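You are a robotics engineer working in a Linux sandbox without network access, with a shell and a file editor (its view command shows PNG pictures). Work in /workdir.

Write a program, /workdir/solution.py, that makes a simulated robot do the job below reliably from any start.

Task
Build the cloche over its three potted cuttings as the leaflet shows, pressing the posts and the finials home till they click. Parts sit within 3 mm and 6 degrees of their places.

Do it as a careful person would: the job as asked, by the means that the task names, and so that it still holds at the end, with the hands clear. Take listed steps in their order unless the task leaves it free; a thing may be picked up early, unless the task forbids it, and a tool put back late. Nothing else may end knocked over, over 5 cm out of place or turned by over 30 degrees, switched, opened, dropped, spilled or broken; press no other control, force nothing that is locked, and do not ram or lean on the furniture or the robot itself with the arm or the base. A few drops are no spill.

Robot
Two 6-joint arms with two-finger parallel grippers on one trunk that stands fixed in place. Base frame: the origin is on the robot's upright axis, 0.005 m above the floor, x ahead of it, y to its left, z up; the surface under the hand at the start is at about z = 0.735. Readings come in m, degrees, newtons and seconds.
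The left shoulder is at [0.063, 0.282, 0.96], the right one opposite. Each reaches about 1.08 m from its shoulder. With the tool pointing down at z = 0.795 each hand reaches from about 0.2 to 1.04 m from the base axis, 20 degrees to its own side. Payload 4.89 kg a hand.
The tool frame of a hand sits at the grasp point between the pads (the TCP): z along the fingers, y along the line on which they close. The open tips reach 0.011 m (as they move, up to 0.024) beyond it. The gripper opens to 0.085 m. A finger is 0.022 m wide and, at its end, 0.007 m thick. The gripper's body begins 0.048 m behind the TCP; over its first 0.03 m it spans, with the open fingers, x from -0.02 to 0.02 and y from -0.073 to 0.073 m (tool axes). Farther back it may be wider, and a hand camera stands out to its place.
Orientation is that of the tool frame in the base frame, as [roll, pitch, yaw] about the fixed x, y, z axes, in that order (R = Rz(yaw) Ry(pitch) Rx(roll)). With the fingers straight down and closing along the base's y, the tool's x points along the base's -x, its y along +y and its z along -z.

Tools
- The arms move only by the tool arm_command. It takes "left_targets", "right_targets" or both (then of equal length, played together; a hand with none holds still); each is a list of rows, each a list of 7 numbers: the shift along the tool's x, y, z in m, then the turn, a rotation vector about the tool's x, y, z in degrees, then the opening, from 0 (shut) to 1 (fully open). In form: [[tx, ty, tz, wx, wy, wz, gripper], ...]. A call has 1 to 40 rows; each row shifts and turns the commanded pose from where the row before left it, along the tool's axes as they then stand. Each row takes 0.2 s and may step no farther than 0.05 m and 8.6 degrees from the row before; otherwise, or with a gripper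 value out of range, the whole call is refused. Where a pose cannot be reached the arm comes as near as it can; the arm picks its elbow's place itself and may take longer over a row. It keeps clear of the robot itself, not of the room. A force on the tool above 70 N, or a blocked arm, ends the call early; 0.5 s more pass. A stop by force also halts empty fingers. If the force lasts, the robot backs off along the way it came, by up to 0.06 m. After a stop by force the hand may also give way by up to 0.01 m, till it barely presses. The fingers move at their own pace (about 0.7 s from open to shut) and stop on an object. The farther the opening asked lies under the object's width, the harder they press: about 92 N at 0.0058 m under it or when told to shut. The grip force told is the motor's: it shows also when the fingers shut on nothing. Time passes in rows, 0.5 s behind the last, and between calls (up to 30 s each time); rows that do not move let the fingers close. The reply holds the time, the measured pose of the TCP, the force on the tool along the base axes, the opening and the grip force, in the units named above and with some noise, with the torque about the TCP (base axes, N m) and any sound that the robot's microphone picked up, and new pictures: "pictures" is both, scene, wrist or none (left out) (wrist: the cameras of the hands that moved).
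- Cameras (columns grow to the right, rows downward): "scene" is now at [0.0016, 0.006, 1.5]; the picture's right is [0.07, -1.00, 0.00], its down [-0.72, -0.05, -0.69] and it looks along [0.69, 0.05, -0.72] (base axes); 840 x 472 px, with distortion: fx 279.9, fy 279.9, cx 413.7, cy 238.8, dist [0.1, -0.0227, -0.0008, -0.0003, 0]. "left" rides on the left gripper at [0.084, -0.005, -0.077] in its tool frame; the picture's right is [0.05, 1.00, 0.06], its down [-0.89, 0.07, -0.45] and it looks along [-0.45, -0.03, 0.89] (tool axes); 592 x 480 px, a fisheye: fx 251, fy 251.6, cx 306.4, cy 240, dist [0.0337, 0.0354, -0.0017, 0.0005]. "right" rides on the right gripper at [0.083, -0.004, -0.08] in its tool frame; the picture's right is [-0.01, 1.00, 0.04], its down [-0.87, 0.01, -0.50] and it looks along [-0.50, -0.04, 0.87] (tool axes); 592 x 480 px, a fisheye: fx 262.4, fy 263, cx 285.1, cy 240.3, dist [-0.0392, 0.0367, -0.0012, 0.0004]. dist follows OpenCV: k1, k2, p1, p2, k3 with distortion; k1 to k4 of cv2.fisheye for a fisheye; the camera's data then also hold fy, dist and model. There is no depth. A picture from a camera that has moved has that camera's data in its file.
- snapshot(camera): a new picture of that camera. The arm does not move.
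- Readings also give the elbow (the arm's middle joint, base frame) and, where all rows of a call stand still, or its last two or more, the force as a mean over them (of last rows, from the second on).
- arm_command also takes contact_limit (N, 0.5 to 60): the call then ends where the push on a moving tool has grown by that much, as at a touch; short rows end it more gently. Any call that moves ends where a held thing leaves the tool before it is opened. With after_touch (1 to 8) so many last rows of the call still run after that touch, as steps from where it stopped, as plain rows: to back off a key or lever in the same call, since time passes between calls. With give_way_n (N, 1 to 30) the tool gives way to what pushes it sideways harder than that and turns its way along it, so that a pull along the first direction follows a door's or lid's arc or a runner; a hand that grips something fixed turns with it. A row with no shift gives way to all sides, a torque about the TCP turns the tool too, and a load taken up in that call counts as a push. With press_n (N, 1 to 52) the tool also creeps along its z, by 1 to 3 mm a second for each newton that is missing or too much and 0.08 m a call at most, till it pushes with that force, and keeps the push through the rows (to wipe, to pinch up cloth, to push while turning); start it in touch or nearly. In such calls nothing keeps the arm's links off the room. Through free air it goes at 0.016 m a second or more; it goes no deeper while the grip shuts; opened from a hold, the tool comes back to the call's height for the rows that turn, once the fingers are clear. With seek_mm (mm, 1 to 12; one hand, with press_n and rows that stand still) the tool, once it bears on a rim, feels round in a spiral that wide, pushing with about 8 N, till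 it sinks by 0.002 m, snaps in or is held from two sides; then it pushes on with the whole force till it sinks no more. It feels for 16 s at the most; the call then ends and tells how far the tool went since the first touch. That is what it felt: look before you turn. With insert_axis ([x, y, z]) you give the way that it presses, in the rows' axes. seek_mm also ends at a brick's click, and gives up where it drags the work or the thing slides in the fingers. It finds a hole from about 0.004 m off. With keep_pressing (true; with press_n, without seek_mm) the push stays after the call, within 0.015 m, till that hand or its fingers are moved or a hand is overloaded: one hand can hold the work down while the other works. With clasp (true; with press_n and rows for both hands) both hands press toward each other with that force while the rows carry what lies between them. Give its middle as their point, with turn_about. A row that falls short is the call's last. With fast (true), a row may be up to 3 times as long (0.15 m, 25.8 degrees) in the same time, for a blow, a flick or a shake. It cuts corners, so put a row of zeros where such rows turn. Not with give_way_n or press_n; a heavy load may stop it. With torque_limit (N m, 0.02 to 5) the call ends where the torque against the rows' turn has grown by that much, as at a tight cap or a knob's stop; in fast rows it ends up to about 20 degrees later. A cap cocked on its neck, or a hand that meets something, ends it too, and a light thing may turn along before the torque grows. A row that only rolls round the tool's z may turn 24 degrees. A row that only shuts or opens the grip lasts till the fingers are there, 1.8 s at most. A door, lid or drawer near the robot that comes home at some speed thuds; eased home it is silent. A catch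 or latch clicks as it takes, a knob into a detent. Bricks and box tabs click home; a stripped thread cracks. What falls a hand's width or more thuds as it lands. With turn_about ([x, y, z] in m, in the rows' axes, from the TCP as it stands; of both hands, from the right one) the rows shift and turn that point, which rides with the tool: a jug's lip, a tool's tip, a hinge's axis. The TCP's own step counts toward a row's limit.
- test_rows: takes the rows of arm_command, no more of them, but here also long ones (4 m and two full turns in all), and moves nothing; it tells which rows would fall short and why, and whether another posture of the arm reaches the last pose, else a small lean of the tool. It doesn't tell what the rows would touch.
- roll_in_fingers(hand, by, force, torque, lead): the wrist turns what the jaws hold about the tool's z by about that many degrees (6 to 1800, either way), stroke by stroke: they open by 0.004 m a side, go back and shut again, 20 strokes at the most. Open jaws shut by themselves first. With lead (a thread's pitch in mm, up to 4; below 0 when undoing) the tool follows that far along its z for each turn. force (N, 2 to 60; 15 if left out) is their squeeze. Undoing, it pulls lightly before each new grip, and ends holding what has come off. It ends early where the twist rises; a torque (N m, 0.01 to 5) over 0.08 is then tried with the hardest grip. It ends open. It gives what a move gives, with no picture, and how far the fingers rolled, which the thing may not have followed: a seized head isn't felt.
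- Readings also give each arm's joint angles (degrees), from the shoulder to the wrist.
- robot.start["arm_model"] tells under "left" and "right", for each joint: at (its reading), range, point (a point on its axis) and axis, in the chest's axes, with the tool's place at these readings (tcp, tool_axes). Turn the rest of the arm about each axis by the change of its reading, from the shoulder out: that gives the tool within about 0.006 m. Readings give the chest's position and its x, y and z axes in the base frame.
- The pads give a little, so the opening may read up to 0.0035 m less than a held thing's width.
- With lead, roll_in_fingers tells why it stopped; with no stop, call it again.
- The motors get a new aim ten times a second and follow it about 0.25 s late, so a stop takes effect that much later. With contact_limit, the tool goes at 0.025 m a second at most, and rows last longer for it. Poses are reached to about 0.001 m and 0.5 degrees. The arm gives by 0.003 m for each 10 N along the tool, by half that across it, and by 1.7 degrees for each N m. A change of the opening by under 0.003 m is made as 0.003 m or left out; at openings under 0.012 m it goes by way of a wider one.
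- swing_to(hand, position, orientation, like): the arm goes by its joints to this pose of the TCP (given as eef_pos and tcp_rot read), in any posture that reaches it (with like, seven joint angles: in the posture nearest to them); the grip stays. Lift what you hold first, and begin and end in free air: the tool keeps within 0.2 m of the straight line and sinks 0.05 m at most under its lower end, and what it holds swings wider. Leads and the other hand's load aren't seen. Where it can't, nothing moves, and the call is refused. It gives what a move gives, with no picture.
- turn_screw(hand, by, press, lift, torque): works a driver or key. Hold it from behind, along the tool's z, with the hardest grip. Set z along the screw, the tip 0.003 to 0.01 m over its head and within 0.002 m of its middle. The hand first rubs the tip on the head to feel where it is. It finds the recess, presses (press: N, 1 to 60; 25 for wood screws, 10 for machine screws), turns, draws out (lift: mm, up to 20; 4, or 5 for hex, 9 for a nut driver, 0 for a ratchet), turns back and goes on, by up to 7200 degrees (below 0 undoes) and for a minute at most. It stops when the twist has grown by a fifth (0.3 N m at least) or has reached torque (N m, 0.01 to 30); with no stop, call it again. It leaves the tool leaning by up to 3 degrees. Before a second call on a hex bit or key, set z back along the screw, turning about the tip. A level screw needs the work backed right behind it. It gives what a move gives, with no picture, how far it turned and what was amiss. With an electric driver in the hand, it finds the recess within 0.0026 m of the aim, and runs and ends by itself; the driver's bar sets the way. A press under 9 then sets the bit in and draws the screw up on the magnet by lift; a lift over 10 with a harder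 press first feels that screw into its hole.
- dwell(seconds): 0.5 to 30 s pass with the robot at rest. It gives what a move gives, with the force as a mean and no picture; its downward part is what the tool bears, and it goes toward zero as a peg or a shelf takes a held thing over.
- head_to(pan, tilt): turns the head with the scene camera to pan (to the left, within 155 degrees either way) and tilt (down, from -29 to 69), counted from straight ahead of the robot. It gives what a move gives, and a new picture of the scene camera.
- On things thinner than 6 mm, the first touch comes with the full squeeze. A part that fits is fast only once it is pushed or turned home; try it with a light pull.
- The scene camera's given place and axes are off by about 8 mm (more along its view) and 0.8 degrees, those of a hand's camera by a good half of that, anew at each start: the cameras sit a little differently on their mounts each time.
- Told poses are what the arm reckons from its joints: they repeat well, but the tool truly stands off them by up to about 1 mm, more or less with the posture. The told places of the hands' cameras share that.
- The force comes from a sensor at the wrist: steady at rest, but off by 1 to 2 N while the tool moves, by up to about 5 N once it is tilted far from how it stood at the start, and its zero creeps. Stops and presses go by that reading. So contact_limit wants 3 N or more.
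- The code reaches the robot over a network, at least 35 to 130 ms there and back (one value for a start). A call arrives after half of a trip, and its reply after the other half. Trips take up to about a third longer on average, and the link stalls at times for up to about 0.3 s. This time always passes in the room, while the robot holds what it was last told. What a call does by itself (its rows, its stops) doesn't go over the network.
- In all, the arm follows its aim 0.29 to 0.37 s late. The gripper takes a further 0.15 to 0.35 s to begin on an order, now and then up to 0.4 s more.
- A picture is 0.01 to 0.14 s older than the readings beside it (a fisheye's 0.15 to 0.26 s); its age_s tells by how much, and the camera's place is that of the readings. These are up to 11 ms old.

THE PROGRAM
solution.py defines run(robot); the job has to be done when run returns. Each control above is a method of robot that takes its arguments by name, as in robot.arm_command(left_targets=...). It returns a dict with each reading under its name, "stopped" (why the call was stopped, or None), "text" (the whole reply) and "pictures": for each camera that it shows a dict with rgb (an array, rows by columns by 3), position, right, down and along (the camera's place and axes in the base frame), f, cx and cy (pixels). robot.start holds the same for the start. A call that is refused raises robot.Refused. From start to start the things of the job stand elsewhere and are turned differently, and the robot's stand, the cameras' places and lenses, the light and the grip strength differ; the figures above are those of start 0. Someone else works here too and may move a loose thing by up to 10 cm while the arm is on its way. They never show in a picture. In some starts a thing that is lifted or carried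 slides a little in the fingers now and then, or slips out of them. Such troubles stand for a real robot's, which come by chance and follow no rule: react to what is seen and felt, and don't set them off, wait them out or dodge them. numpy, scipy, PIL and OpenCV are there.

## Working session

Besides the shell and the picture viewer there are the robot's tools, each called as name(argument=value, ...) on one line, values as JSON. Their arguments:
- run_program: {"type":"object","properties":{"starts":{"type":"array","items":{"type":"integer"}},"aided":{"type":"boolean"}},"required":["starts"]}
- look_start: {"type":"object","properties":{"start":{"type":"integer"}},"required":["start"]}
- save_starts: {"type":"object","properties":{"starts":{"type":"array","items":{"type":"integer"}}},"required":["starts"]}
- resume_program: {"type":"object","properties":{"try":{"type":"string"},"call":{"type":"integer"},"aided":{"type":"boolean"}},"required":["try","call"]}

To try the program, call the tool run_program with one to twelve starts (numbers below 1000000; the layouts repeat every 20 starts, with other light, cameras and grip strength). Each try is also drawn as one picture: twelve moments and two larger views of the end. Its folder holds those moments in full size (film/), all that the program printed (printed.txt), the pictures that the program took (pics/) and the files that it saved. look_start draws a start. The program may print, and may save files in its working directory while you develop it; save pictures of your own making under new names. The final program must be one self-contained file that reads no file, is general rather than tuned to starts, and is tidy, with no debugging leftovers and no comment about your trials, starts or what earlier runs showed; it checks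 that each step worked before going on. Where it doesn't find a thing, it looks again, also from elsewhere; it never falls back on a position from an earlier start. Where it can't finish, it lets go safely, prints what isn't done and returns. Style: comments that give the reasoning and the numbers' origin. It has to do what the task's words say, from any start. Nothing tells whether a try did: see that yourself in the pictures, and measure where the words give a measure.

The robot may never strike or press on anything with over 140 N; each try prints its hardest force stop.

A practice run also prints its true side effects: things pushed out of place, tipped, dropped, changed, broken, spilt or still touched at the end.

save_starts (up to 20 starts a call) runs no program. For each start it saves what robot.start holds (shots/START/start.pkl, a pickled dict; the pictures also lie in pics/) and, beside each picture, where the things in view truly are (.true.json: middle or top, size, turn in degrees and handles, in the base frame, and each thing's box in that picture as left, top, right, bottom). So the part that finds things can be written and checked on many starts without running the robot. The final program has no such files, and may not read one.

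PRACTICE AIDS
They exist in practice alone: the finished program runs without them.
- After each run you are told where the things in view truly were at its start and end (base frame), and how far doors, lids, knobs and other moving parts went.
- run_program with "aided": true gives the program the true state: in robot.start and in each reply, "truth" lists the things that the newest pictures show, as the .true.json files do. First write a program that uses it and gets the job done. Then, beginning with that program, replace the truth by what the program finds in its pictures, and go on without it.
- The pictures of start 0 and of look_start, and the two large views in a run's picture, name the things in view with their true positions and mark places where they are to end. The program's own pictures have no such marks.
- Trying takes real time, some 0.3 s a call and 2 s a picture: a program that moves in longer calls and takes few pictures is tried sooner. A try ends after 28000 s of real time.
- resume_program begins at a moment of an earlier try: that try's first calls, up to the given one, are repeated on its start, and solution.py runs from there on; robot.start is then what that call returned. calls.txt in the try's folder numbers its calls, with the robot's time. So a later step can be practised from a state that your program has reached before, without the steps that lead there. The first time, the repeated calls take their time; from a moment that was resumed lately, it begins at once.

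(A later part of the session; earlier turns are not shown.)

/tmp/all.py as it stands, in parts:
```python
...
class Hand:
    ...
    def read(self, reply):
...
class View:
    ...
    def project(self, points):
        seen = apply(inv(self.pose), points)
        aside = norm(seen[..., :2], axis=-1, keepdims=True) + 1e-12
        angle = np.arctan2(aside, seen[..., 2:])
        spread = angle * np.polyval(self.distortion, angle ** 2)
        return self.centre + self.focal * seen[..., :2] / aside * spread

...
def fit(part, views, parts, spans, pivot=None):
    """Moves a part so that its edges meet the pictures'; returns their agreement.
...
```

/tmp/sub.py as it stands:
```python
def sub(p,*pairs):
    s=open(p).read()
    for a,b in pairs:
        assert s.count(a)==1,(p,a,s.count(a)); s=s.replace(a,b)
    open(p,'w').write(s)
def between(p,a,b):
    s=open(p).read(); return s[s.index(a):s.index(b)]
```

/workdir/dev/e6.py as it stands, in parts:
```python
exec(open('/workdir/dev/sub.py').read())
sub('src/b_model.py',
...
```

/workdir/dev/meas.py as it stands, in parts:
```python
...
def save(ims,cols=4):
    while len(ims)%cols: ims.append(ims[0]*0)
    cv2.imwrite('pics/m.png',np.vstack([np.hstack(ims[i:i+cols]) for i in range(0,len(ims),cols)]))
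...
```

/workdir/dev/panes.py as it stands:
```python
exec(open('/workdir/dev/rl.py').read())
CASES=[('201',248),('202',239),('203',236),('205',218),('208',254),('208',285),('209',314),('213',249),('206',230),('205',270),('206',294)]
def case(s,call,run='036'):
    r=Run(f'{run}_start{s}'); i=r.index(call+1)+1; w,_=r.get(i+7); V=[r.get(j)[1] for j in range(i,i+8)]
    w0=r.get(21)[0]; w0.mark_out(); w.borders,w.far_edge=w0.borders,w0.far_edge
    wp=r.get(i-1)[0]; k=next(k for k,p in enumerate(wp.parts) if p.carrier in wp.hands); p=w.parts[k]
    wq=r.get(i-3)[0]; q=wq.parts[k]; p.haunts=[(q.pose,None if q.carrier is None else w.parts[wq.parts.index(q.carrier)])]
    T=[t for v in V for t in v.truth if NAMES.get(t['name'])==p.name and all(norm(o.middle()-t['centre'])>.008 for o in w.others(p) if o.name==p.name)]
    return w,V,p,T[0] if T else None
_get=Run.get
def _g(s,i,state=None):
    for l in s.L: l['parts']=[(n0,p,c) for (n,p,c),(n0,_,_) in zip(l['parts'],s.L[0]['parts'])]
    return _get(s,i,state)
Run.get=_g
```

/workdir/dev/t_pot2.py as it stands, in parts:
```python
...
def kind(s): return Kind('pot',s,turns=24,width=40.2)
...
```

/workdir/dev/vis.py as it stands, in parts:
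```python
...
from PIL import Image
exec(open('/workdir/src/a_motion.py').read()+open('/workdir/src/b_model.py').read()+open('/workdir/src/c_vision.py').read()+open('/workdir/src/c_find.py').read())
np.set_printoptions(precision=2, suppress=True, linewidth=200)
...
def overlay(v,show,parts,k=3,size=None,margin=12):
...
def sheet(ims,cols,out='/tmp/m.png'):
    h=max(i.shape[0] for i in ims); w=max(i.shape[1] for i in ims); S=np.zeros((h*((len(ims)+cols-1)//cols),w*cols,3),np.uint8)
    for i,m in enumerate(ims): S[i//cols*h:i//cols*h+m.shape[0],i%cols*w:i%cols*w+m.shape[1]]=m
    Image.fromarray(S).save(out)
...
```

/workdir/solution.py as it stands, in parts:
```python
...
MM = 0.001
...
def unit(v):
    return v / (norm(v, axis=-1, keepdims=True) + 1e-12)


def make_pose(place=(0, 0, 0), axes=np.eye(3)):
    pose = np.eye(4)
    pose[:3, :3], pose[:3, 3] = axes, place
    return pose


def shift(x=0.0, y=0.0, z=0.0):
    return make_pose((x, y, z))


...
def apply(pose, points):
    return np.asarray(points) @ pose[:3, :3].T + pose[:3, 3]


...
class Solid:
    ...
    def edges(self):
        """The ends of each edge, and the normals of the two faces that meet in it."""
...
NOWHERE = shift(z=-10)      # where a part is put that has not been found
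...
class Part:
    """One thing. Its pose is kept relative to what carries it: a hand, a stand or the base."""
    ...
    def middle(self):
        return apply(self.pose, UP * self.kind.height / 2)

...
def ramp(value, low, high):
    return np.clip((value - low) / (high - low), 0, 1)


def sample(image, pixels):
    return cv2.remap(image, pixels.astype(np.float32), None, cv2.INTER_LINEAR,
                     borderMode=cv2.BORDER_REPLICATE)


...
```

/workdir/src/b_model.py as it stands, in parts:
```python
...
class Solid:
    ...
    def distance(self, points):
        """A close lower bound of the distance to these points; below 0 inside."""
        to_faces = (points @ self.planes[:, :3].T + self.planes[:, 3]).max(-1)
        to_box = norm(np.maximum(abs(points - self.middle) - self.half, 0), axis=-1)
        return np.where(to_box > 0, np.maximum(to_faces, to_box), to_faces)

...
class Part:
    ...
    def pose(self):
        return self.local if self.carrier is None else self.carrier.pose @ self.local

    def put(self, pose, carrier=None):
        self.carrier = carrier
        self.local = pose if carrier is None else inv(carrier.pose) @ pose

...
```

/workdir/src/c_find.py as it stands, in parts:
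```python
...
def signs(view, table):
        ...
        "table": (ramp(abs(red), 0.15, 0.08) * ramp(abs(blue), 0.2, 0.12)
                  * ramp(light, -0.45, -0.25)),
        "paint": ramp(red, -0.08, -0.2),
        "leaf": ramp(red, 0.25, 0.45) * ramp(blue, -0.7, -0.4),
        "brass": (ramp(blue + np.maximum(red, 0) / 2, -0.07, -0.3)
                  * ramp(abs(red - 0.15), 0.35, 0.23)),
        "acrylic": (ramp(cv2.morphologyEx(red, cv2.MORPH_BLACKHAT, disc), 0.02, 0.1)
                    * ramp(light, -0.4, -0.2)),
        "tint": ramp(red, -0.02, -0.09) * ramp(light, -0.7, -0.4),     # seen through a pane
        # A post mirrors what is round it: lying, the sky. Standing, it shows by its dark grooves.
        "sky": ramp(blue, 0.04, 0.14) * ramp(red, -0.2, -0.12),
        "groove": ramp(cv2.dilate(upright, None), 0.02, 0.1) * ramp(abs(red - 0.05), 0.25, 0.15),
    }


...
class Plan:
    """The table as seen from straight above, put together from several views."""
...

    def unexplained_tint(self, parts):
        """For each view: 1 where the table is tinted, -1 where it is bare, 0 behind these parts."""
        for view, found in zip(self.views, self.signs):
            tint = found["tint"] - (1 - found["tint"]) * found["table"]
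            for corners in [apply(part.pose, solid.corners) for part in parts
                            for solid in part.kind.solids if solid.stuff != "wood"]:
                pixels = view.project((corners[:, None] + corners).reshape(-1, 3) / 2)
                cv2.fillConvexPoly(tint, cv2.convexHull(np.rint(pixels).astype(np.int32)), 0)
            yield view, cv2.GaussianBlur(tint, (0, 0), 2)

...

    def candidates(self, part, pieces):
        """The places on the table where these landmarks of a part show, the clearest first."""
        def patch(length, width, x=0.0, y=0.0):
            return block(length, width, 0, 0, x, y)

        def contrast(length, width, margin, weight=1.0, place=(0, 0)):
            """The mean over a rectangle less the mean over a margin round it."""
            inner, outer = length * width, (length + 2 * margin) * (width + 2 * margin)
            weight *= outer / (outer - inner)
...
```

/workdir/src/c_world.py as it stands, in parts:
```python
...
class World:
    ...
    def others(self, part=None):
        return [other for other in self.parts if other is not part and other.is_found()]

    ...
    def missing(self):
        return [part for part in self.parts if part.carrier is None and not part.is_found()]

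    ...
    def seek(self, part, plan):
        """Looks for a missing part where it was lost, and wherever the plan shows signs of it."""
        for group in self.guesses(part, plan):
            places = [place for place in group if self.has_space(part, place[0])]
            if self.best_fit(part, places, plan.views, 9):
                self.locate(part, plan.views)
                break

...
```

```bash
cd /workdir && export OMP_NUM_THREADS=1 && grep -n "def overlay" -A22 dev/vis.py | head -60; cat > dev/t_pane3.py <<'E'
exec(open('/workdir/dev/panes.py').read())
ims=[]
for s,c in [('202',239),('213',249),('209',314),('208',285)]:
    w,V,p,t=case(s,c)
    print(s,c,p.name,t)
    plan=Plan(V,w.table,w.scale); T=list(plan.unexplained_tint(w.others()))
    cen=np.array(t['centre'])
    for v,tint in sorted(T,key=lambda x:norm(x[0].pose[:3,3]-cen))[:2]:
        px=v.project(cen).astype(int)
        for im in (v.rgb,np.dstack([tint*127+128]*3)):
            a=np.pad(im,((150,150),(150,150),(0,0)))[px[1]:px[1]+300,px[0]:px[0]+300]
            ims.append(cv2.resize(a.astype(np.uint8),(360,360)))
Image.fromarray(np.vstack([np.hstack(ims[i:i+4]) for i in range(0,16,4)])).save('/tmp/m.png')
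E
python dev/t_pane3.py
```

```text
18:def overlay(v,show,parts,k=3,size=None,margin=12):
19-    O=[Outline(v,p,parts,4) for p in show]; O=[o for o in O if len(o.points)]
20-    if not O: return np.zeros((size or 10,size or 10,3),np.uint8)
21-    px=np.vstack([o.pixels for o in O]); lo=px.min(0)-margin; hi=px.max(0)+margin
22-    if size: k=size/(hi-lo).max(); c=(lo+hi)/2; lo=c-size/k/2; wh=(size,size)
23-    else: wh=tuple(((hi-lo)*k).astype(int))
24-    im=cv2.warpAffine(v.rgb,np.array([[k,0,-lo[0]*k],[0,k,-lo[1]*k]]),wh,flags=cv2.INTER_CUBIC); im=(im*min(2,230/np.percentile(im,97))).clip(0,255).astype(np.uint8)
25-    for o in O:
26-        pl,tr=o.match(np.zeros(len(o.points)),.7)
27-        for p,t in zip(o.pixels,tr): cv2.circle(im,tuple(np.rint((p-lo)*k*16).astype(int)),22,(0,255,0) if t>.4 else (255,0,0),-1,cv2.LINE_AA,4)
28-    return im
29-def sheet(ims,cols,out='/tmp/m.png'):
30-    h=max(i.shape[0] for i in ims); w=max(i.shape[1] for i in ims); S=np.zeros((h*((len(ims)+cols-1)//cols),w*cols,3),np.uint8)
31-    for i,m in enumerate(ims): S[i//cols*h:i//cols*h+m.shape[0],i%cols*w:i%cols*w+m.shape[1]]=m
32-    Image.fromarray(S).save(out)
33-def loadcal(s,tags=None):
34-    V,H=load(s,tags); sc,bp,H[0].mount,H[1].mount=pickle.load(open('/tmp/cal.pkl','rb'))[s]
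35-    return V,make_kit(sc),bp[2,3]-V[0].log['parts'][0][1][2,3]
202 239 short pane {'name': 'short acrylic pane', 'centre': [0.654, 0.279, 0.765], 'size': [0.107, 0.004, 0.105], 'yaw': 107.0, 'tilt': 90, 'foot_top_z': [0.763, 0.766]}
213 249 short pane {'name': 'short acrylic pane', 'centre': [0.729, -0.027, 0.785], 'size': [0.105, 0.004, 0.103], 'yaw': 176.0, 'tilt': 21, 'foot_top_z': [0.736, 0.834]}
209 314 long pane {'name': 'long acrylic pane', 'centre': [0.937, 0.418, 0.748], 'size': [0.161, 0.004, 0.102], 'yaw': -151.0, 'tilt': 90, 'foot_top_z': [0.746, 0.75]}
208 285 long pane {'name': 'long acrylic pane', 'centre': [0.739, 0.178, 0.827], 'size': [0.165, 0.004, 0.105], 'yaw': -87.0, 'tilt': 90, 'foot_top_z': [0.749, 0.904]}
```

View /tmp/m.png

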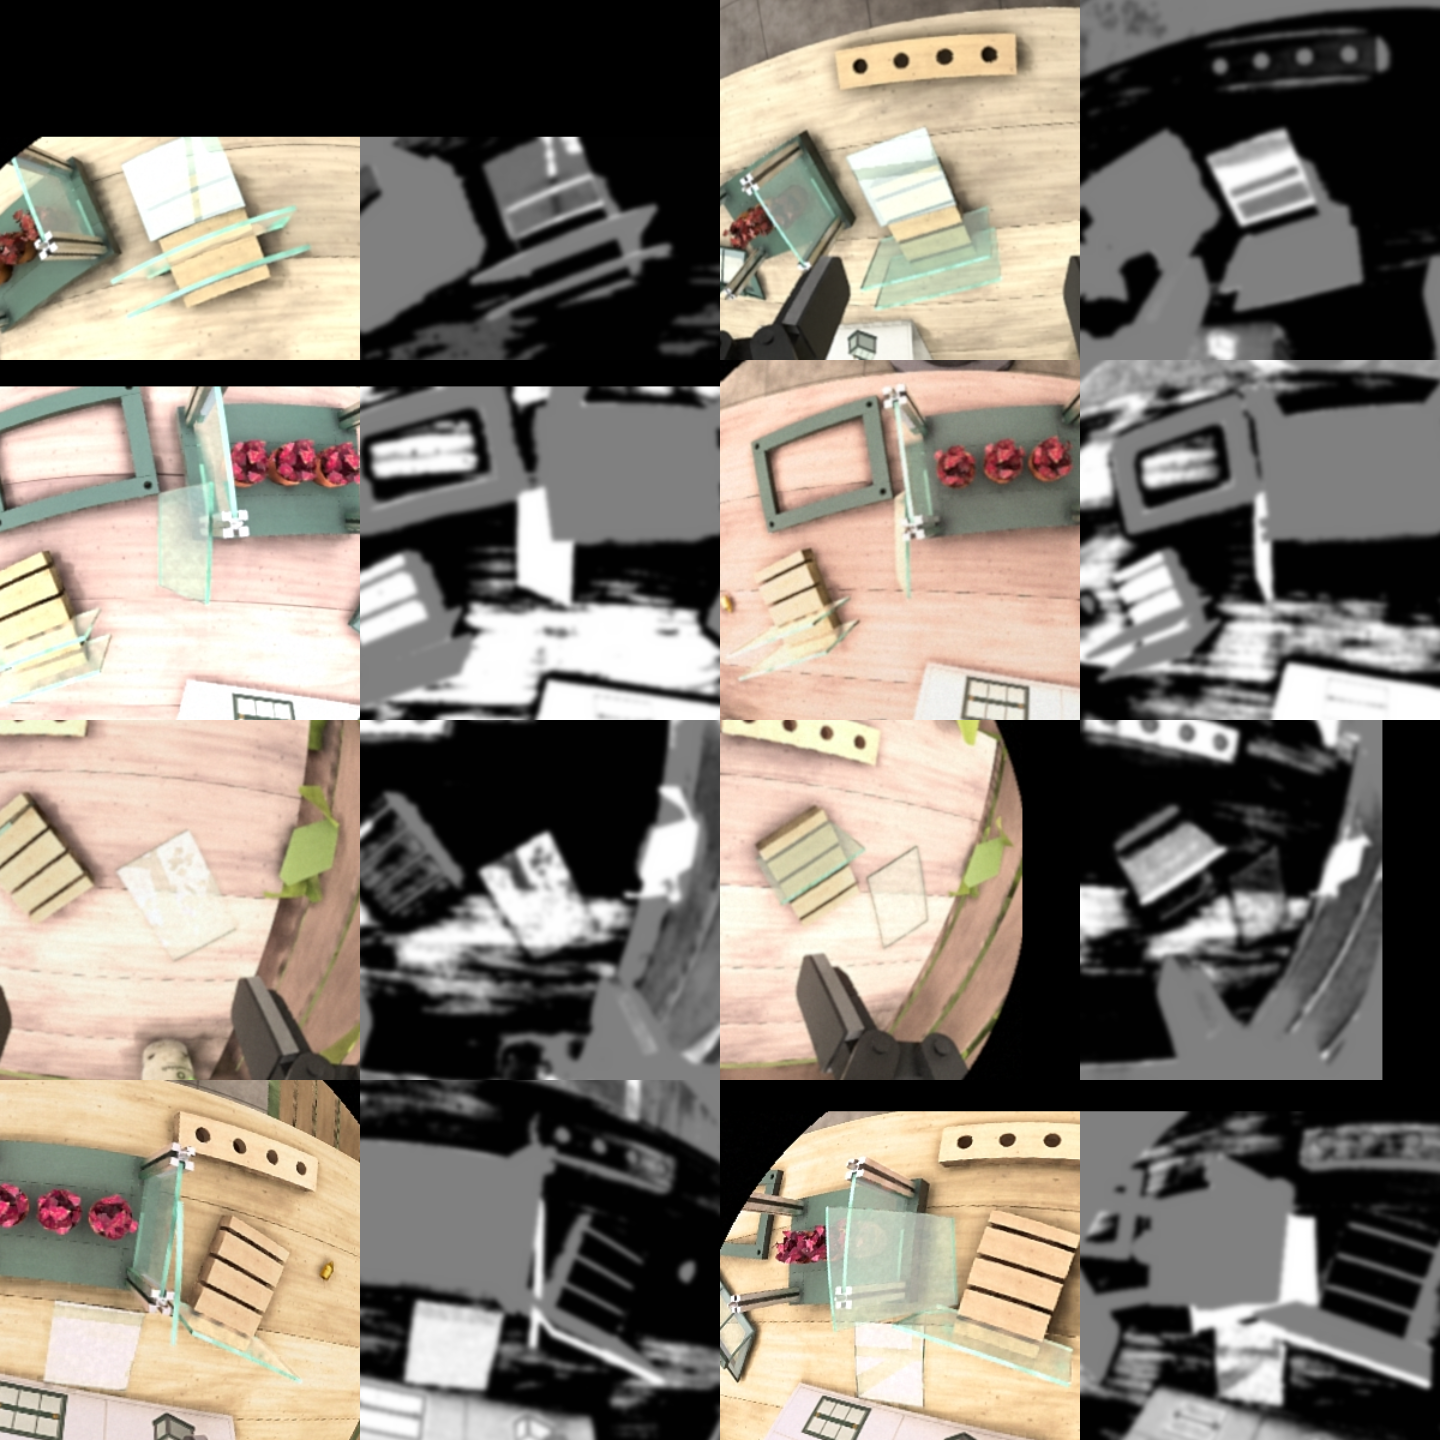

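```bash
cd /workdir && export OMP_NUM_THREADS=1 && cp -r src /tmp/src_v6a && cat > dev/e7.py <<'E'
exec(open('/workdir/dev/sub.py').read())
F='/workdir/src/c_find.py'
sub(F,(between(F,'    def unexplained_tint','    def candidates'),'''    def unexplained_acrylic(self, parts):
        """For each view: the signs of a pane's face and of its edge, but none behind these parts."""
        for view, found in zip(self.views, self.signs):
            both = np.dstack([found["tint"] - (1 - found["tint"]) * found["table"], found["acrylic"]])
            for corners in [apply(part.pose, solid.corners) for part in parts
                            for solid in part.kind.solids if solid.stuff != "wood"]:
                pixels = view.project((corners[:, None] + corners).reshape(-1, 3) / 2)
                hull = cv2.convexHull(np.rint(pixels).astype(np.int32))
                cv2.polylines(cv2.fillConvexPoly(both, hull, 0), [hull], True, 0, 3)
            yield view, cv2.GaussianBlur(both, (0, 0), 2)

    def fallen_panes(self, pane, parts):
        """Poses at which a pane has the most tint behind it, the least round it, and green edges.

        The best of many random poses in each 8 cm square climb on by ever smaller random steps.
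        """
        random, pictures = np.random.default_rng(0), list(self.unexplained_acrylic(parts))
        half, steps = pane.kind.solids[0].half, (-1.12, -1, -0.88, -0.3, 0.3, 0.88, 1, 1.12)
        grid = np.array([(a, 0, b) for a in steps for b in steps if min(abs(a), abs(b)) < 1])
        zones = [np.sign(abs(grid).max(1) - 1) == side for side in (-1, 0, 1)]
        inside, edge, outside = (zone / zone.sum() for zone in zones)
        weights = np.column_stack([inside - outside, EDGEW * edge])

        def score(middles, attitudes):
            axes, total = attitudes.as_matrix(), 0.0
            points = middles[:, None] + grid * half @ axes.transpose(0, 2, 1)
            for view, picture in pictures:      # a view counts by how large the pane looks in it
                gaze = middles - view.pose[:3, 3]
                size = abs((unit(gaze) * axes[:, :, 1]).sum(1)) / (0.1 + (gaze ** 2).sum(1))
                total = total + size * (sample(picture, view.project(points)) * weights).sum((1, 2))
            return np.where(middles[:, 2] - abs(axes[:, 2]) @ half > self.table - 4 * MM, total, -99)

        ground = np.vstack([part.corners() for part in parts])
        middles = random.uniform(ground.min(0) - 0.05, ground.max(0) + 0.05, (30000, 3))
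        attitudes = Rotation.from_quat(random.normal(size=(len(middles), 4)))
        middles[:, 2] = (self.table + abs(attitudes.as_matrix()[:, 2]) @ half
                         + random.uniform(0, 0.025, len(middles)))
        best = np.argsort(-score(middles, attitudes))
        best = best[np.sort(np.unique(middles[best] // 0.08, axis=0, return_index=True)[1])[:90]]
        for spread in np.geomspace(0.02, 0.001, 30):
            tries = np.repeat(best, 40)
            moves = random.normal(0, spread, (2, len(tries), 3))
            moves[:, ::40] = 0
            middles = middles[tries] + moves[0]
            attitudes = Rotation.from_rotvec(moves[1] / half[2]) * attitudes[tries]
            scores = score(middles, attitudes)
            best = scores.reshape(-1, 40).argmax(1) + np.arange(0, len(tries), 40)
        distinct = []
        for i in best[np.argsort(-scores[best])]:
            if np.all(norm(middles[distinct] - middles[i], axis=1) > 0.01):
                distinct.append(i)
        dbg('scores', scores[distinct[:20]])
        return [make_pose(middles[i], attitudes[i].as_matrix()) @ shift(z=-half[2])
                for i in distinct[:20]]

'''),
('''        "tint": ramp(red, -0.02, -0.09) * ramp(light, -0.7, -0.4),     # seen through a pane
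''','''        # What is seen through a pane lacks red; so does glare, in which the red is cut off.
        "tint": (ramp(red, -0.02, -0.09) * ramp(light, -0.7, -0.4)
                 * ramp(view.rgb[..., 0], 252, 244)),
'''))
E
python dev/e7.py && ./mk.sh debug && cp final_v3.py solution.py && cat > dev/t_pane4.py <<'E'
exec(open('/workdir/dev/panes.py').read())
out={}
def dbg(*a):
    global SC; SC=a[1]
for s,c in CASES[int(sys.argv[1])::2]:
  w,V,p,t=case(s,c)
  if t is None or (s,c) in [('206',230),('205',270)]: continue
  plan=Plan(V,w.table,w.scale)
  for EDGEW in (0,3,6):
    t0=time.time(); P=plan.fallen_panes(p,w.others())
    d=np.array([norm(Part(p.kind,q).middle()-t['centre']) for q in P])*1e3
    print(s,c,EDGEW,'rank',d.argmin(),'err %.0f'%d.min(),'score %.1f'%SC[d.argmin()],'best other %.1f'%SC[d>40].max(),round(time.time()-t0),flush=True)
E
(python dev/t_pane4.py 0 > /tmp/o0 & python dev/t_pane4.py 1 > /tmp/o1; wait; cat /tmp/o0 /tmp/o1)
```

```text
1982 solution.py
201 248 0 rank 0 err 2 score 15.9 best other 8.1 5
201 248 3 rank 0 err 2 score 17.5 best other 9.6 5
201 248 6 rank 0 err 2 score 19.1 best other 13.0 4
203 236 0 rank 0 err 4 score 11.9 best other 9.0 4
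203 236 3 rank 0 err 5 score 13.5 best other 9.0 4
203 236 6 rank 0 err 5 score 15.8 best other 9.0 5
208 254 0 rank 0 err 2 score 13.0 best other 9.4 4
208 254 3 rank 0 err 2 score 13.6 best other 9.6 5
208 254 6 rank 0 err 3 score 14.2 best other 9.8 5
209 314 0 rank 17 err 255 score 6.3 best other 9.8 4
209 314 3 rank 7 err 192 score 8.7 best other 10.8 4
209 314 6 rank 4 err 191 score 11.1 best other 15.5 4
206 294 0 rank 8 err 828 score 10.1 best other 13.7 4
206 294 3 rank 7 err 866 score 12.5 best other 13.9 4
206 294 6 rank 2 err 862 score 22.6 best other 23.7 4
202 239 0 rank 0 err 2 score 17.7 best other 8.6 5
202 239 3 rank 0 err 2 score 21.3 best other 9.2 5
202 239 6 rank 0 err 2 score 25.2 best other 10.9 4
205 218 0 rank 0 err 2 score 21.3 best other 10.0 4
205 218 3 rank 0 err 2 score 22.3 best other 10.1 4
205 218 6 rank 0 err 2 score 23.5 best other 13.5 5
208 285 0 rank 14 err 53 score 8.2 best other 11.8 4
208 285 3 rank 2 err 20 score 11.6 best other 12.6 5
208 285 6 rank 6 err 16 score 15.8 best other 19.0 4
213 249 0 rank 1 err 3 score 10.6 best other 9.2 4
213 249 3 rank 3 err 8 score 10.9 best other 11.0 4
213 249 6 rank 1 err 0 score 15.9 best other 16.9 4
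```

```bash
cd /workdir && export OMP_NUM_THREADS=1 && sed -i 's/EDGEW \* edge/4 * edge/' src/c_find.py && ./mk.sh debug && cp final_v3.py solution.py && python dev/t_pane2.py
```

```text
1982 solution.py
201 248 short pane found True None 0.76 [606.43 189.16 745.9 ] ([0.606, 0.189, 0.748], 77) 77 8
    plan 26.8 ('left', 'slant', 45, 'lean', 47, 60, array([41.91,  0.  , 50.08])) 0
202 239 short pane found False None  [    0.       0.   -9947.51] ([0.654, 0.279, 0.765], 90) 0 7
203 236 short pane found True None 0.72 [594.29 337.65 799.26] ([0.594, 0.338, 0.8], 46) 91 7
    plan 25.5 ('left', 'slant', 45, 'lean', 21, 60, array([44.82,  0.  , 52.95])) 0
205 218 short pane found True None 0.76 [617.78 363.74 756.73] ([0.618, 0.364, 0.758], 110) 111 7
    plan 27.6 ('left', 'slant', 45, 'lean', 35, 45, array([-44.74,   0.  ,   9.  ])) 0
208 254 short pane found True None 0.7 [862.22 108.46 747.37] ([0.86, 0.11, 0.751], 90) 90 7
    plan inf None 0
208 285 long pane found True None 0.46 [942.76 -23.88 831.55] ([0.739, 0.178, 0.827], 90) 91 8
    plan 22.6 ('right', 'slant', 15, 'lean', 56, 30, array([0., 0., 9.])) 0
209 314 long pane found False None  [    0.       0.   -9948.82] ([0.937, 0.418, 0.748], 90) 0 7
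213 249 short pane found True None 0.6 [728.97 -27.3  783.75] ([0.729, -0.027, 0.785], 21) 90 8
    plan 18.8 ('right', 'slant', 30, 'lean', 16, 75, array([-43.61,   0.  ,  94.52])) 0
206 230 short pane found True pane stand 0.7 [628.76 278.4  799.17] ([0.629, 0.279, 0.8], 0) 0 1
205 270 long pane found True pane stand 0.73 [737.41 375.66 799.08] ([0.737, 0.376, 0.799], 0) 0 1
206 294 long pane found True pane stand 0.44 [636.71 252.28 799.17] ([0.224, 0.035, 0.048], 90) 0 1
```

View /tmp/m.png

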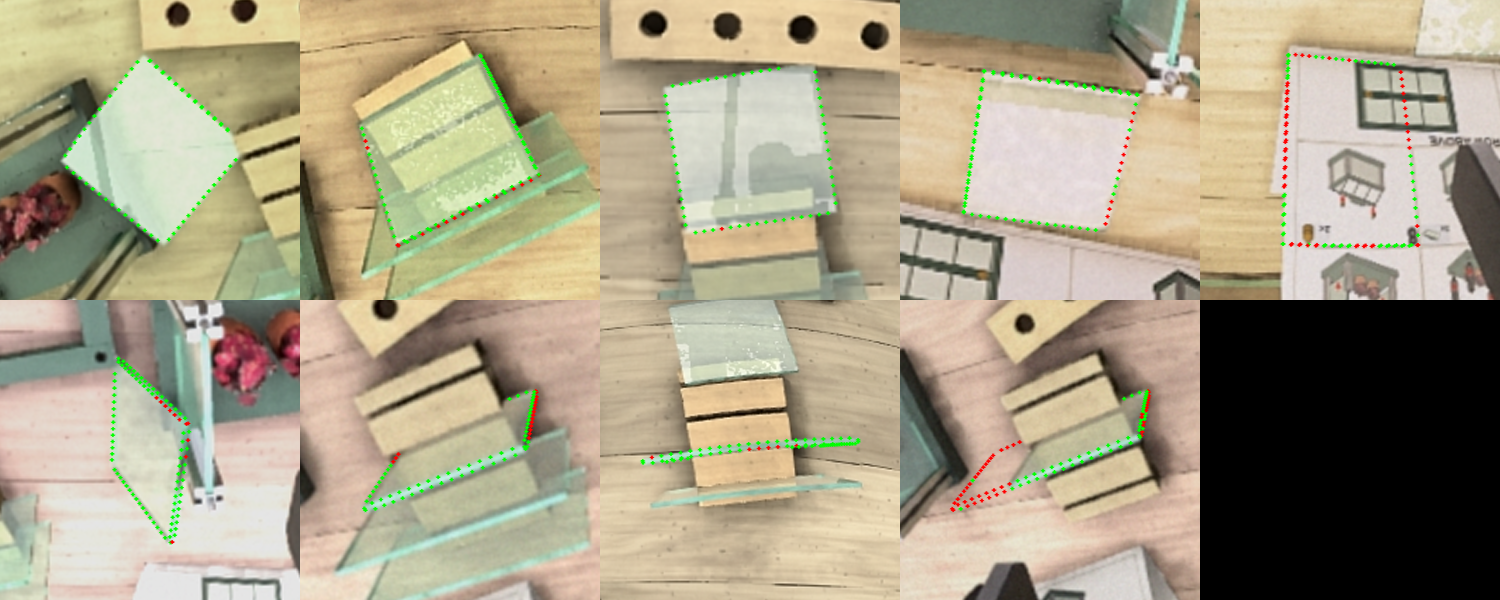

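```bash
cd /workdir && export OMP_NUM_THREADS=1 && cat > dev/t_pane5.py <<'E'
exec(open('/workdir/dev/panes.py').read())
w,V,p,t=case('208',254); w.seek(p,Plan(V,w.table,w.scale)); first=p.pose
w,V,p,t=case('208',285); next(q for q in w.missing() if q is not p).put(first)
plan=Plan(V,w.table,w.scale); P=plan.fallen_panes(p,w.others()); ims=[]
for k,q in enumerate(P):
    p.put(q); d=p.middle()-t['centre']
    if norm(d)>0.06: continue
    near=sorted(V,key=lambda v:distance(v.tool,p.pose))[:4]
    ims+=[overlay(v,[p],w.others(),size=300,margin=30) for v in near[:2]]
    print(k,d*1e3,q[:3,1],q[2,:3])
    for span,a in ((9,8),(20,8),(20,16)):
        p.put(q); r=[]
        for _ in range(3): r+=[round(fit(p,near,w.others(),(span,span,a,a,a,16)),2),round(norm(p.middle()-t['centre'])*1e3)]
        print('   ',span,a,r)
sheet(ims[:10],5)
E
python dev/t_pane5.py
```

```text
0 [-0.7  56.3   2.15] [-0.37 -0.42  0.83] [-0.32  0.83  0.46]
    9 8 [np.float64(0.28), 51, np.float64(0.3), 51, np.float64(0.31), 50]
    20 8 [np.float64(0.33), 50, np.float64(0.33), 50, np.float64(0.32), 50]
    20 16 [np.float64(0.32), 46, np.float64(0.32), 46, np.float64(0.33), 45]
1 [-19.91  23.73  28.01] [-0.1  -0.15  0.98] [ 0.06  0.98 -0.17]
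    9 8 [np.float64(0.29), 45, np.float64(0.33), 47, np.float64(0.33), 47]
    20 8 [np.float64(0.3), 48, np.float64(0.34), 53, np.float64(0.34), 53]
    20 16 [np.float64(0.32), 48, np.float64(0.33), 55, np.float64(0.37), 56]
3 [ 9.27 39.75 25.31] [ 0.73 -0.13 -0.67] [-0.73 -0.67 -0.12]
    9 8 [np.float64(0.32), 44, np.float64(0.32), 44, np.float64(0.32), 44]
    20 8 [np.float64(0.31), 44, np.float64(0.33), 45, np.float64(0.33), 45]
    20 16 [np.float64(0.31), 48, np.float64(0.34), 46, np.float64(0.34), 46]
5 [28.1  20.72  5.57] [ 0.47 -0.19 -0.86] [-0.1  -0.86 -0.5 ]
    9 8 [np.float64(0.28), 31, np.float64(0.28), 30, np.float64(0.28), 31]
    20 8 [np.float64(0.28), 34, np.float64(0.33), 40, np.float64(0.33), 40]
    20 16 [np.float64(0.32), 38, np.float64(0.36), 30, np.float64(0.36), 30]
6 [ 33.42 -22.66  -5.81] [-0.12  0.07  0.99] [-0.06  0.99  0.12]
    9 8 [np.float64(0.23), 45, np.float64(0.23), 44, np.float64(0.23), 43]
    20 8 [np.float64(0.24), 35, np.float64(0.28), 36, np.float64(0.28), 30]
    20 16 [np.float64(0.32), 39, np.float64(0.4), 35, np.float64(0.4), 35]
7 [-26.26 -15.7   36.39] [-0.02 -0.2   0.98] [0.01 0.98 0.2 ]
    9 8 [np.float64(0.33), 51, np.float64(0.33), 50, np.float64(0.33), 50]
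    20 8 [np.float64(0.31), 54, np.float64(0.31), 56, np.float64(0.31), 56]
    20 16 [np.float64(0.37), 40, np.float64(0.37), 40, np.float64(0.37), 40]
13 [ 12.68 -25.1   -7.08] [-0.01 -0.06 -1.  ] [-0.06 -1.    0.02]
    9 8 [np.float64(0.36), 31, np.float64(0.39), 35, np.float64(0.39), 35]
    20 8 [np.float64(0.31), 25, np.float64(0.32), 27, np.float64(0.4), 35]
    20 16 [np.float64(0.39), 35, np.float64(0.39), 35, np.float64(0.39), 35]
14 [ 14.44 -13.17   5.15] [-0.08 -0.04  1.  ] [-0.02  1.    0.09]
    9 8 [np.float64(0.19), 26, np.float64(0.21), 32, np.float64(0.24), 35]
    20 8 [np.float64(0.21), 31, np.float64(0.23), 36, np.float64(0.26), 40]
    20 16 [np.float64(0.22), 35, np.float64(0.23), 40, np.float64(0.25), 41]
18 [25.62 47.68 -2.53] [ 0.53  0.04 -0.84] [ 0.43 -0.84 -0.32]
    9 8 [np.float64(0.17), 48, np.float64(0.18), 45, np.float64(0.17), 45]
    20 8 [np.float64(0.19), 41, np.float64(0.23), 32, np.float64(0.28), 15]
    20 16 [np.float64(0.18), 46, np.float64(0.23), 39, np.float64(0.27), 27]
```

View /tmp/m.png

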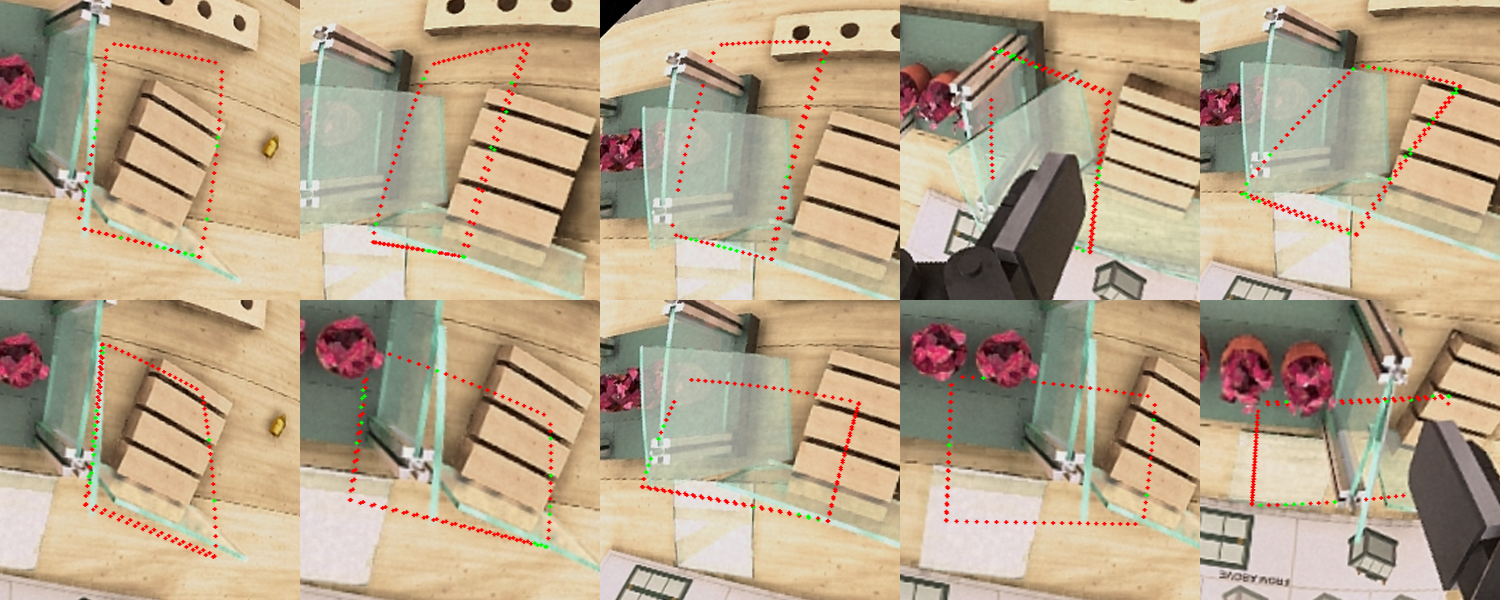

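```bash
cd /workdir && export OMP_NUM_THREADS=1 && cat > dev/e8.py <<'E'
exec(open('/workdir/dev/sub.py').read())
F='/workdir/src/c_find.py'
sub(F,('4 * edge])','EDGEW * edge])'),
('''            for view, picture in pictures:      # a view counts by how large the pane looks in it
                gaze = middles - view.pose[:3, 3]
                size = abs((unit(gaze) * axes[:, :, 1]).sum(1)) / (0.1 + (gaze ** 2).sum(1))
                total = total + size * (sample(picture, view.project(points)) * weights).sum((1, 2))
''','''            for view, picture in pictures:      # a view counts by how large the pane looks in it
                gaze = middles - view.pose[:3, 3]
                face, rim = (sample(picture, view.project(points)) * weights).sum(1).T
                facing = abs((unit(gaze) * axes[:, :, 1]).sum(1))
                total = total + (facing * face + rim) / (0.1 + (gaze ** 2).sum(1))
'''),
('''        best = best[np.sort(np.unique(middles[best] // 0.08, axis=0, return_index=True)[1])[:90]]
''','''        sorts = np.column_stack([middles[:, :2] / 0.1, abs(attitudes.as_matrix()[:, 2]) / 0.7]) // 1
        best = best[np.sort(np.unique(sorts[best], axis=0, return_index=True)[1])[:NSEED]]
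'''))
E
python dev/e8.py && ./mk.sh debug && cp final_v3.py solution.py && cat > dev/t_pane4.py <<'E'
exec(open('/workdir/dev/panes.py').read())
def dbg(*a):
    global SC; SC=a[1]
EDGEW,NSEED=3,120
w,V,p,t=case('208',254); w.seek(p,Plan(V,w.table,w.scale)); first=p.pose
for s,c in CASES[:8][int(sys.argv[1])::2]:
  w,V,p,t=case(s,c)
  if (s,c)==('208',285): next(q for q in w.missing() if q is not p).put(first)
  plan=Plan(V,w.table,w.scale)
  for EDGEW in (1,2,4):
    t0=time.time(); P=plan.fallen_panes(p,w.others()); R=[]
    for q in P:
        p.put(q); near=sorted(V,key=lambda v:distance(v.tool,p.pose))[:4]
        R.append((fit(p,near,w.others(),(9,9,8,8,8,16)),norm(p.middle()-t['centre'])*1e3))
    p.put(NOWHERE); a,d=np.array(R).T; k=d.argmin()
    print(s,c,EDGEW,'rank',k,'err %.0f'%d.min(),'score %.1f agree %.2f'%(SC[k],a[k]),'best other %.1f %.2f'%(SC[d>15].max(),a[d>15].max()),round(time.time()-t0),flush=True)
E
(python dev/t_pane4.py 0 > /tmp/o0 & python dev/t_pane4.py 1 > /tmp/o1; wait; cat /tmp/o0 /tmp/o1); cat dev/truthworld.py; grep -n -i "slip\|left the\|thud" runs/035_start173/calls.txt | head; ls runs/035_start173; tail -5 runs/035_start173/calls.txt | cut -c1-200
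```

```text
1984 solution.py
201 248 1 rank 0 err 2 score 16.6 agree 0.76 best other 8.1 0.50 9
201 248 2 rank 0 err 2 score 17.3 agree 0.76 best other 8.9 0.59 9
201 248 4 rank 0 err 1 score 18.8 agree 0.74 best other 11.1 0.61 9
203 236 1 rank 0 err 1 score 12.6 agree 0.77 best other 12.2 0.64 10
203 236 2 rank 0 err 1 score 13.4 agree 0.77 best other 12.7 0.65 9
203 236 4 rank 0 err 1 score 15.4 agree 0.72 best other 14.0 0.65 10
208 254 1 rank 0 err 4 score 13.5 agree 0.72 best other 9.5 0.76 10
208 254 2 rank 0 err 4 score 13.8 agree 0.72 best other 9.6 0.77 10
208 254 4 rank 0 err 4 score 14.3 agree 0.72 best other 11.8 0.59 10
209 314 1 rank 19 err 211 score 6.8 agree 0.17 best other 9.8 0.44 10
209 314 2 rank 10 err 229 score 8.7 agree 0.16 best other 10.0 0.37 10
209 314 4 rank 5 err 199 score 12.3 agree 0.24 best other 13.6 0.37 10
202 239 1 rank 0 err 1 score 19.1 agree 0.70 best other 14.4 0.49 9
202 239 2 rank 0 err 1 score 20.6 agree 0.70 best other 15.3 0.50 10
202 239 4 rank 0 err 1 score 23.7 agree 0.69 best other 17.1 0.51 9
205 218 1 rank 0 err 1 score 21.7 agree 0.76 best other 14.4 0.65 10
205 218 2 rank 0 err 1 score 22.2 agree 0.76 best other 10.1 0.65 9
205 218 4 rank 0 err 1 score 23.2 agree 0.76 best other 15.0 0.63 10
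208 285 1 rank 19 err 30 score 8.3 agree 0.42 best other 11.8 0.50 10
208 285 2 rank 15 err 31 score 9.7 agree 0.29 best other 13.4 0.64 10
208 285 4 rank 1 err 27 score 21.6 agree 0.43 best other 24.0 0.43 10
213 249 1 rank 0 err 1 score 12.6 agree 0.60 best other 11.7 0.70 10
213 249 2 rank 1 err 1 score 13.1 agree 0.61 best other 12.7 0.77 10
213 249 4 rank 0 err 1 score 21.3 agree 0.60 best other 18.5 0.41 10

import pickle, time, traceback
np.set_printoptions(precision=2, suppress=True, linewidth=200)
LOG = []
def dbg(*a): print('   ', *[round(float(x), 3) if isinstance(x, float) else x for x in a])
NAMES = {'cloche base': 'base', 'potted coleus cutting': 'pot', 'short acrylic pane': 'short pane', 'long acrylic pane': 'long pane', 'cloche top frame': 'frame', 'cloche roof': 'roof', 'grooved post': 'post', 'brass finial': 'finial'}
def tpose(t):
    c = t['centre']
    if t['tilt'] > 45: return shift(*c) @ turn(z=t['yaw']) @ turn(y=90) @ shift(z=-t['size'][2] / 2)
    return shift(c[0], c[1], t['foot_top_z'][0]) @ turn(z=t['yaw'])
class World:
    def __init__(self, robot, hands):
        self.robot, self.hands = robot, hands
        T = [t for t in robot.start['truth'] if t['name'] in NAMES]
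        b = next(t for t in T if t['name'] == 'cloche base')
        self.table = b['foot_top_z'][0]; self.scale = (b['size'][0] + b['size'][1]) / .347
        self.kit = make_kit(self.scale)
        self.parts = [Part(self.kit[NAMES[t['name']]], tpose(t)) for t in T]
        self.base = next(p for p in self.parts if p.name == 'base')
        self.far_edge = max(p.corners()[:, 0].max() for p in self.parts)
        for n, k, d in (('post', 'post stand', 0), ('pane', 'pane stand', 90)):
            P = np.array([p.pose[:3, 3] for p in self.parts if p.name.endswith(n)])
            self.parts.append(Part(self.kit[k], shift(*P.mean(0)[:2], self.table) @ turn(z=d + bearing(P[-1] - P[0]))))
    def others(self, part): return [p for p in self.parts if p is not part]
    def built(self): return [p for p in self.parts if p.carrier is self.base]
    def loose(self): return [p for p in self.parts if p.kind.seats and p.carrier is not self.base and p.carrier not in self.hands]
    def load(self, hand): return next((p for p in self.parts if p.carrier is hand), None)
    def top_near(self, way, sweep):
        top = self.table + 0.09
        for p in self.parts:
            if p.carrier not in self.hands:
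                c = p.corners()
                if norm(c[:, None, :2] - way, axis=-1).min() < sweep + .1: top = max(top, c[:, 2].max())
        return top
    def snap(self, hand, tag, part=None, seat=None):
        r = self.robot.snapshot(camera=hand.side)
        p = {k: v for k, v in r['pictures'][hand.side].items() if k != 'rgb'}
        LOG.append(dict(tag=tag, side=hand.side, pic=p, tool=hand.pose, width=hand.width, truth=r.get('truth'), seat=seat,
                        part=None if part is None else self.parts.index(part),
                        parts=[(q.name, q.pose, 'hand' if q.carrier in self.hands else 'base' if q.carrier is self.base else None) for q in self.parts]))
        return r['truth']
    def update(self, part, T, carrier=None):
        C = [tpose(t) for t in T if NAMES.get(t['name']) == part.name]
        if not C: return print('not in view', part.name)
        new = min(C, key=lambda q: distance(q, part.pose))
        if distance(new, part.pose) > .004: print('MOVED', part.name, (new - part.pose)[:3, 3] * 1e3)
        ways = [np.eye(4)] if part.name == 'finial' else part.kind.turns
        part.put(min((new @ w for w in ways), key=lambda q: norm(q - part.pose)))
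    def survey(self, b):
        for h in self.hands:
            b.park(self.hands[h is self.hands[0]])
            for x, y in ((.58, .36), (.84, .34), (.8, .06), (.58, .06)):
                b.go(h, h.drawn_in(shift(x, y * h.sign, self.table + .3) @ tool_axes(), .78)); self.snap(h, 'survey')
            c = self.base.pose[:3, 3] + [0, 0, .025]; az = bearing(c - h.shoulder)
            for yaw, lean, roll, d, ang in ((0, 25, 0, .26, 20), (-100, 0, 0, .24, 5), (-50, 10, 20, .26, 15), (50, 10, -20, .26, 15), (100, 0, 0, .24, 5), (155, 0, 0, .24, 0)):
                A = tool_axes(az + yaw * h.sign, lean) @ turn(x=roll * h.sign)
                T = shift(*c) @ A @ shift(-.084 + d * np.sin(np.radians(ang)), 0, .078 - d * np.cos(np.radians(ang)))
                T[2, 3] = max(T[2, 3], self.table + .19)
                b.go(h, h.drawn_in(T, .78)); self.snap(h, 'cal')
    def locate(self, part, hand): self.update(part, self.snap(hand, 'locate', part))
    def note_grip(self, part, hand):
        self.snap(hand, 'grip', part); dbg('grip', part.name, hand.side, hand.width / MM, np.array(hand.posture(hand.pose)), angle_between(hand.pose[:3, 2], -UP))
    def line_up(self, part, hand, seat):
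        T = self.snap(hand, 'lineup', part, seat); self.update(self.base, T)
        c = apply(part.pose, [0, 0, part.kind.corners[:, 2].max() / 2])
        C = [t for t in T if NAMES.get(t['name']) == part.name]
        if C:
            t = min(C, key=lambda t: norm(t['centre'] - c)); e = (t['centre'] - c) @ hand.pose[:3, :3] * 1e3
            dy = (t['yaw'] - bearing(part.pose[:3, 0]) + 45) % 90 - 45
            dbg('SLIP' if norm(e) > 2.6 or t['tilt'] > 2 else 'inhand', part.name, e, t['tilt'], round(dy, 1), hand.width / MM)
            if norm(e) > 1.2: part.put(shift(*(t['centre'] - c)) @ part.pose, hand)
    def free_places(self, part, gap):
        P = [np.array([x, y, self.table + .01]) for x in np.arange(.5, .8, .05) for y in np.arange(-.4, .41, .05)]
        return [p[:2] for p in P if all(o.clearance(p[None], 0) > gap for o in self.others(part))]
    def lost(self, part, hand):
        T = self.snap(hand, 'lost', part)
        print('LOST', part.name, 'believed', part.pose[:3, 3] * 1e3, 'table', self.table, [(t['centre'], t['tilt'], t['yaw']) for t in T if NAMES.get(t['name']) == part.name])
        self.update(part, T); part.put(part.pose)
        if part.name != 'finial' and part.pose[2, 2] < .9 or hand.width > part.kind.width - 2.5 * MM: raise GiveUp('lost')
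    def confirm(self, part, hand):
        T = self.snap(hand, 'confirm', part); self.update(self.base, T)
        C = [t for t in T if NAMES.get(t['name']) == part.name]
        t = min(C, key=lambda t: distance(tpose(t), part.pose))
        print('SET', part.name, (inv(part.pose) @ tpose(t))[:3, 3] * 1e3, t['tilt'])
def run(robot):
    try: Builder(robot).build()
    except Exception: traceback.print_exc(file=__import__('sys').stdout)
    pickle.dump(LOG, open('log.pkl', 'wb'))

calls.txt
film
film.png
pics
printed.txt
solution.py
477 1026.6 s arm_command
478 1026.7 s snapshot
479 1050.2 s arm_command
480 1051.6 s arm_command
481 1055.4 s arm_command
```

```bash
cd /workdir && export OMP_NUM_THREADS=1 && cat > dev/t_pane5.py <<'E'
exec(open('/workdir/dev/panes.py').read())
EDGEW,NSEED=4,120
w,V,p,t=case('208',254); w.seek(p,Plan(V,w.table,w.scale)); first=p.pose
w,V,p,t=case('208',285); next(q for q in w.missing() if q is not p).put(first)
plan=Plan(V,w.table,w.scale); P=plan.fallen_panes(p,w.others()); ims=[]; U=list(plan.unexplained_acrylic(w.others()))
for k,q in enumerate(P[:2]):
    p.put(q); d=p.middle()-t['centre']
    near=sorted(V,key=lambda v:distance(v.tool,p.pose))[:5]
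    ims+=[overlay(v,[p],w.others(),size=300,margin=30) for v in near]
    print(k,d*1e3,q[:3,1],q[2,:3])
cen=np.array(t['centre'])
for v,u in sorted(U,key=lambda x:distance(x[0].tool,p.pose))[:5]:
    px=v.project(cen).astype(int); im=np.dstack([u[...,0]*100+100,u[...,1]*255,u[...,0]*100+100])
    ims.append(np.pad(im,((150,150),(150,150),(0,0)))[px[1]:px[1]+300,px[0]:px[0]+300].astype(np.uint8))
sheet(ims,5)
E
python dev/t_pane5.py
```

```text
0 [20.59 29.4  14.48] [ 0.06 -0.73 -0.68] [ 0.69 -0.68  0.24]
1 [-19.19  -7.92  16.1 ] [ 0.04 -0.94 -0.33] [ 0.22 -0.33 -0.92]
```

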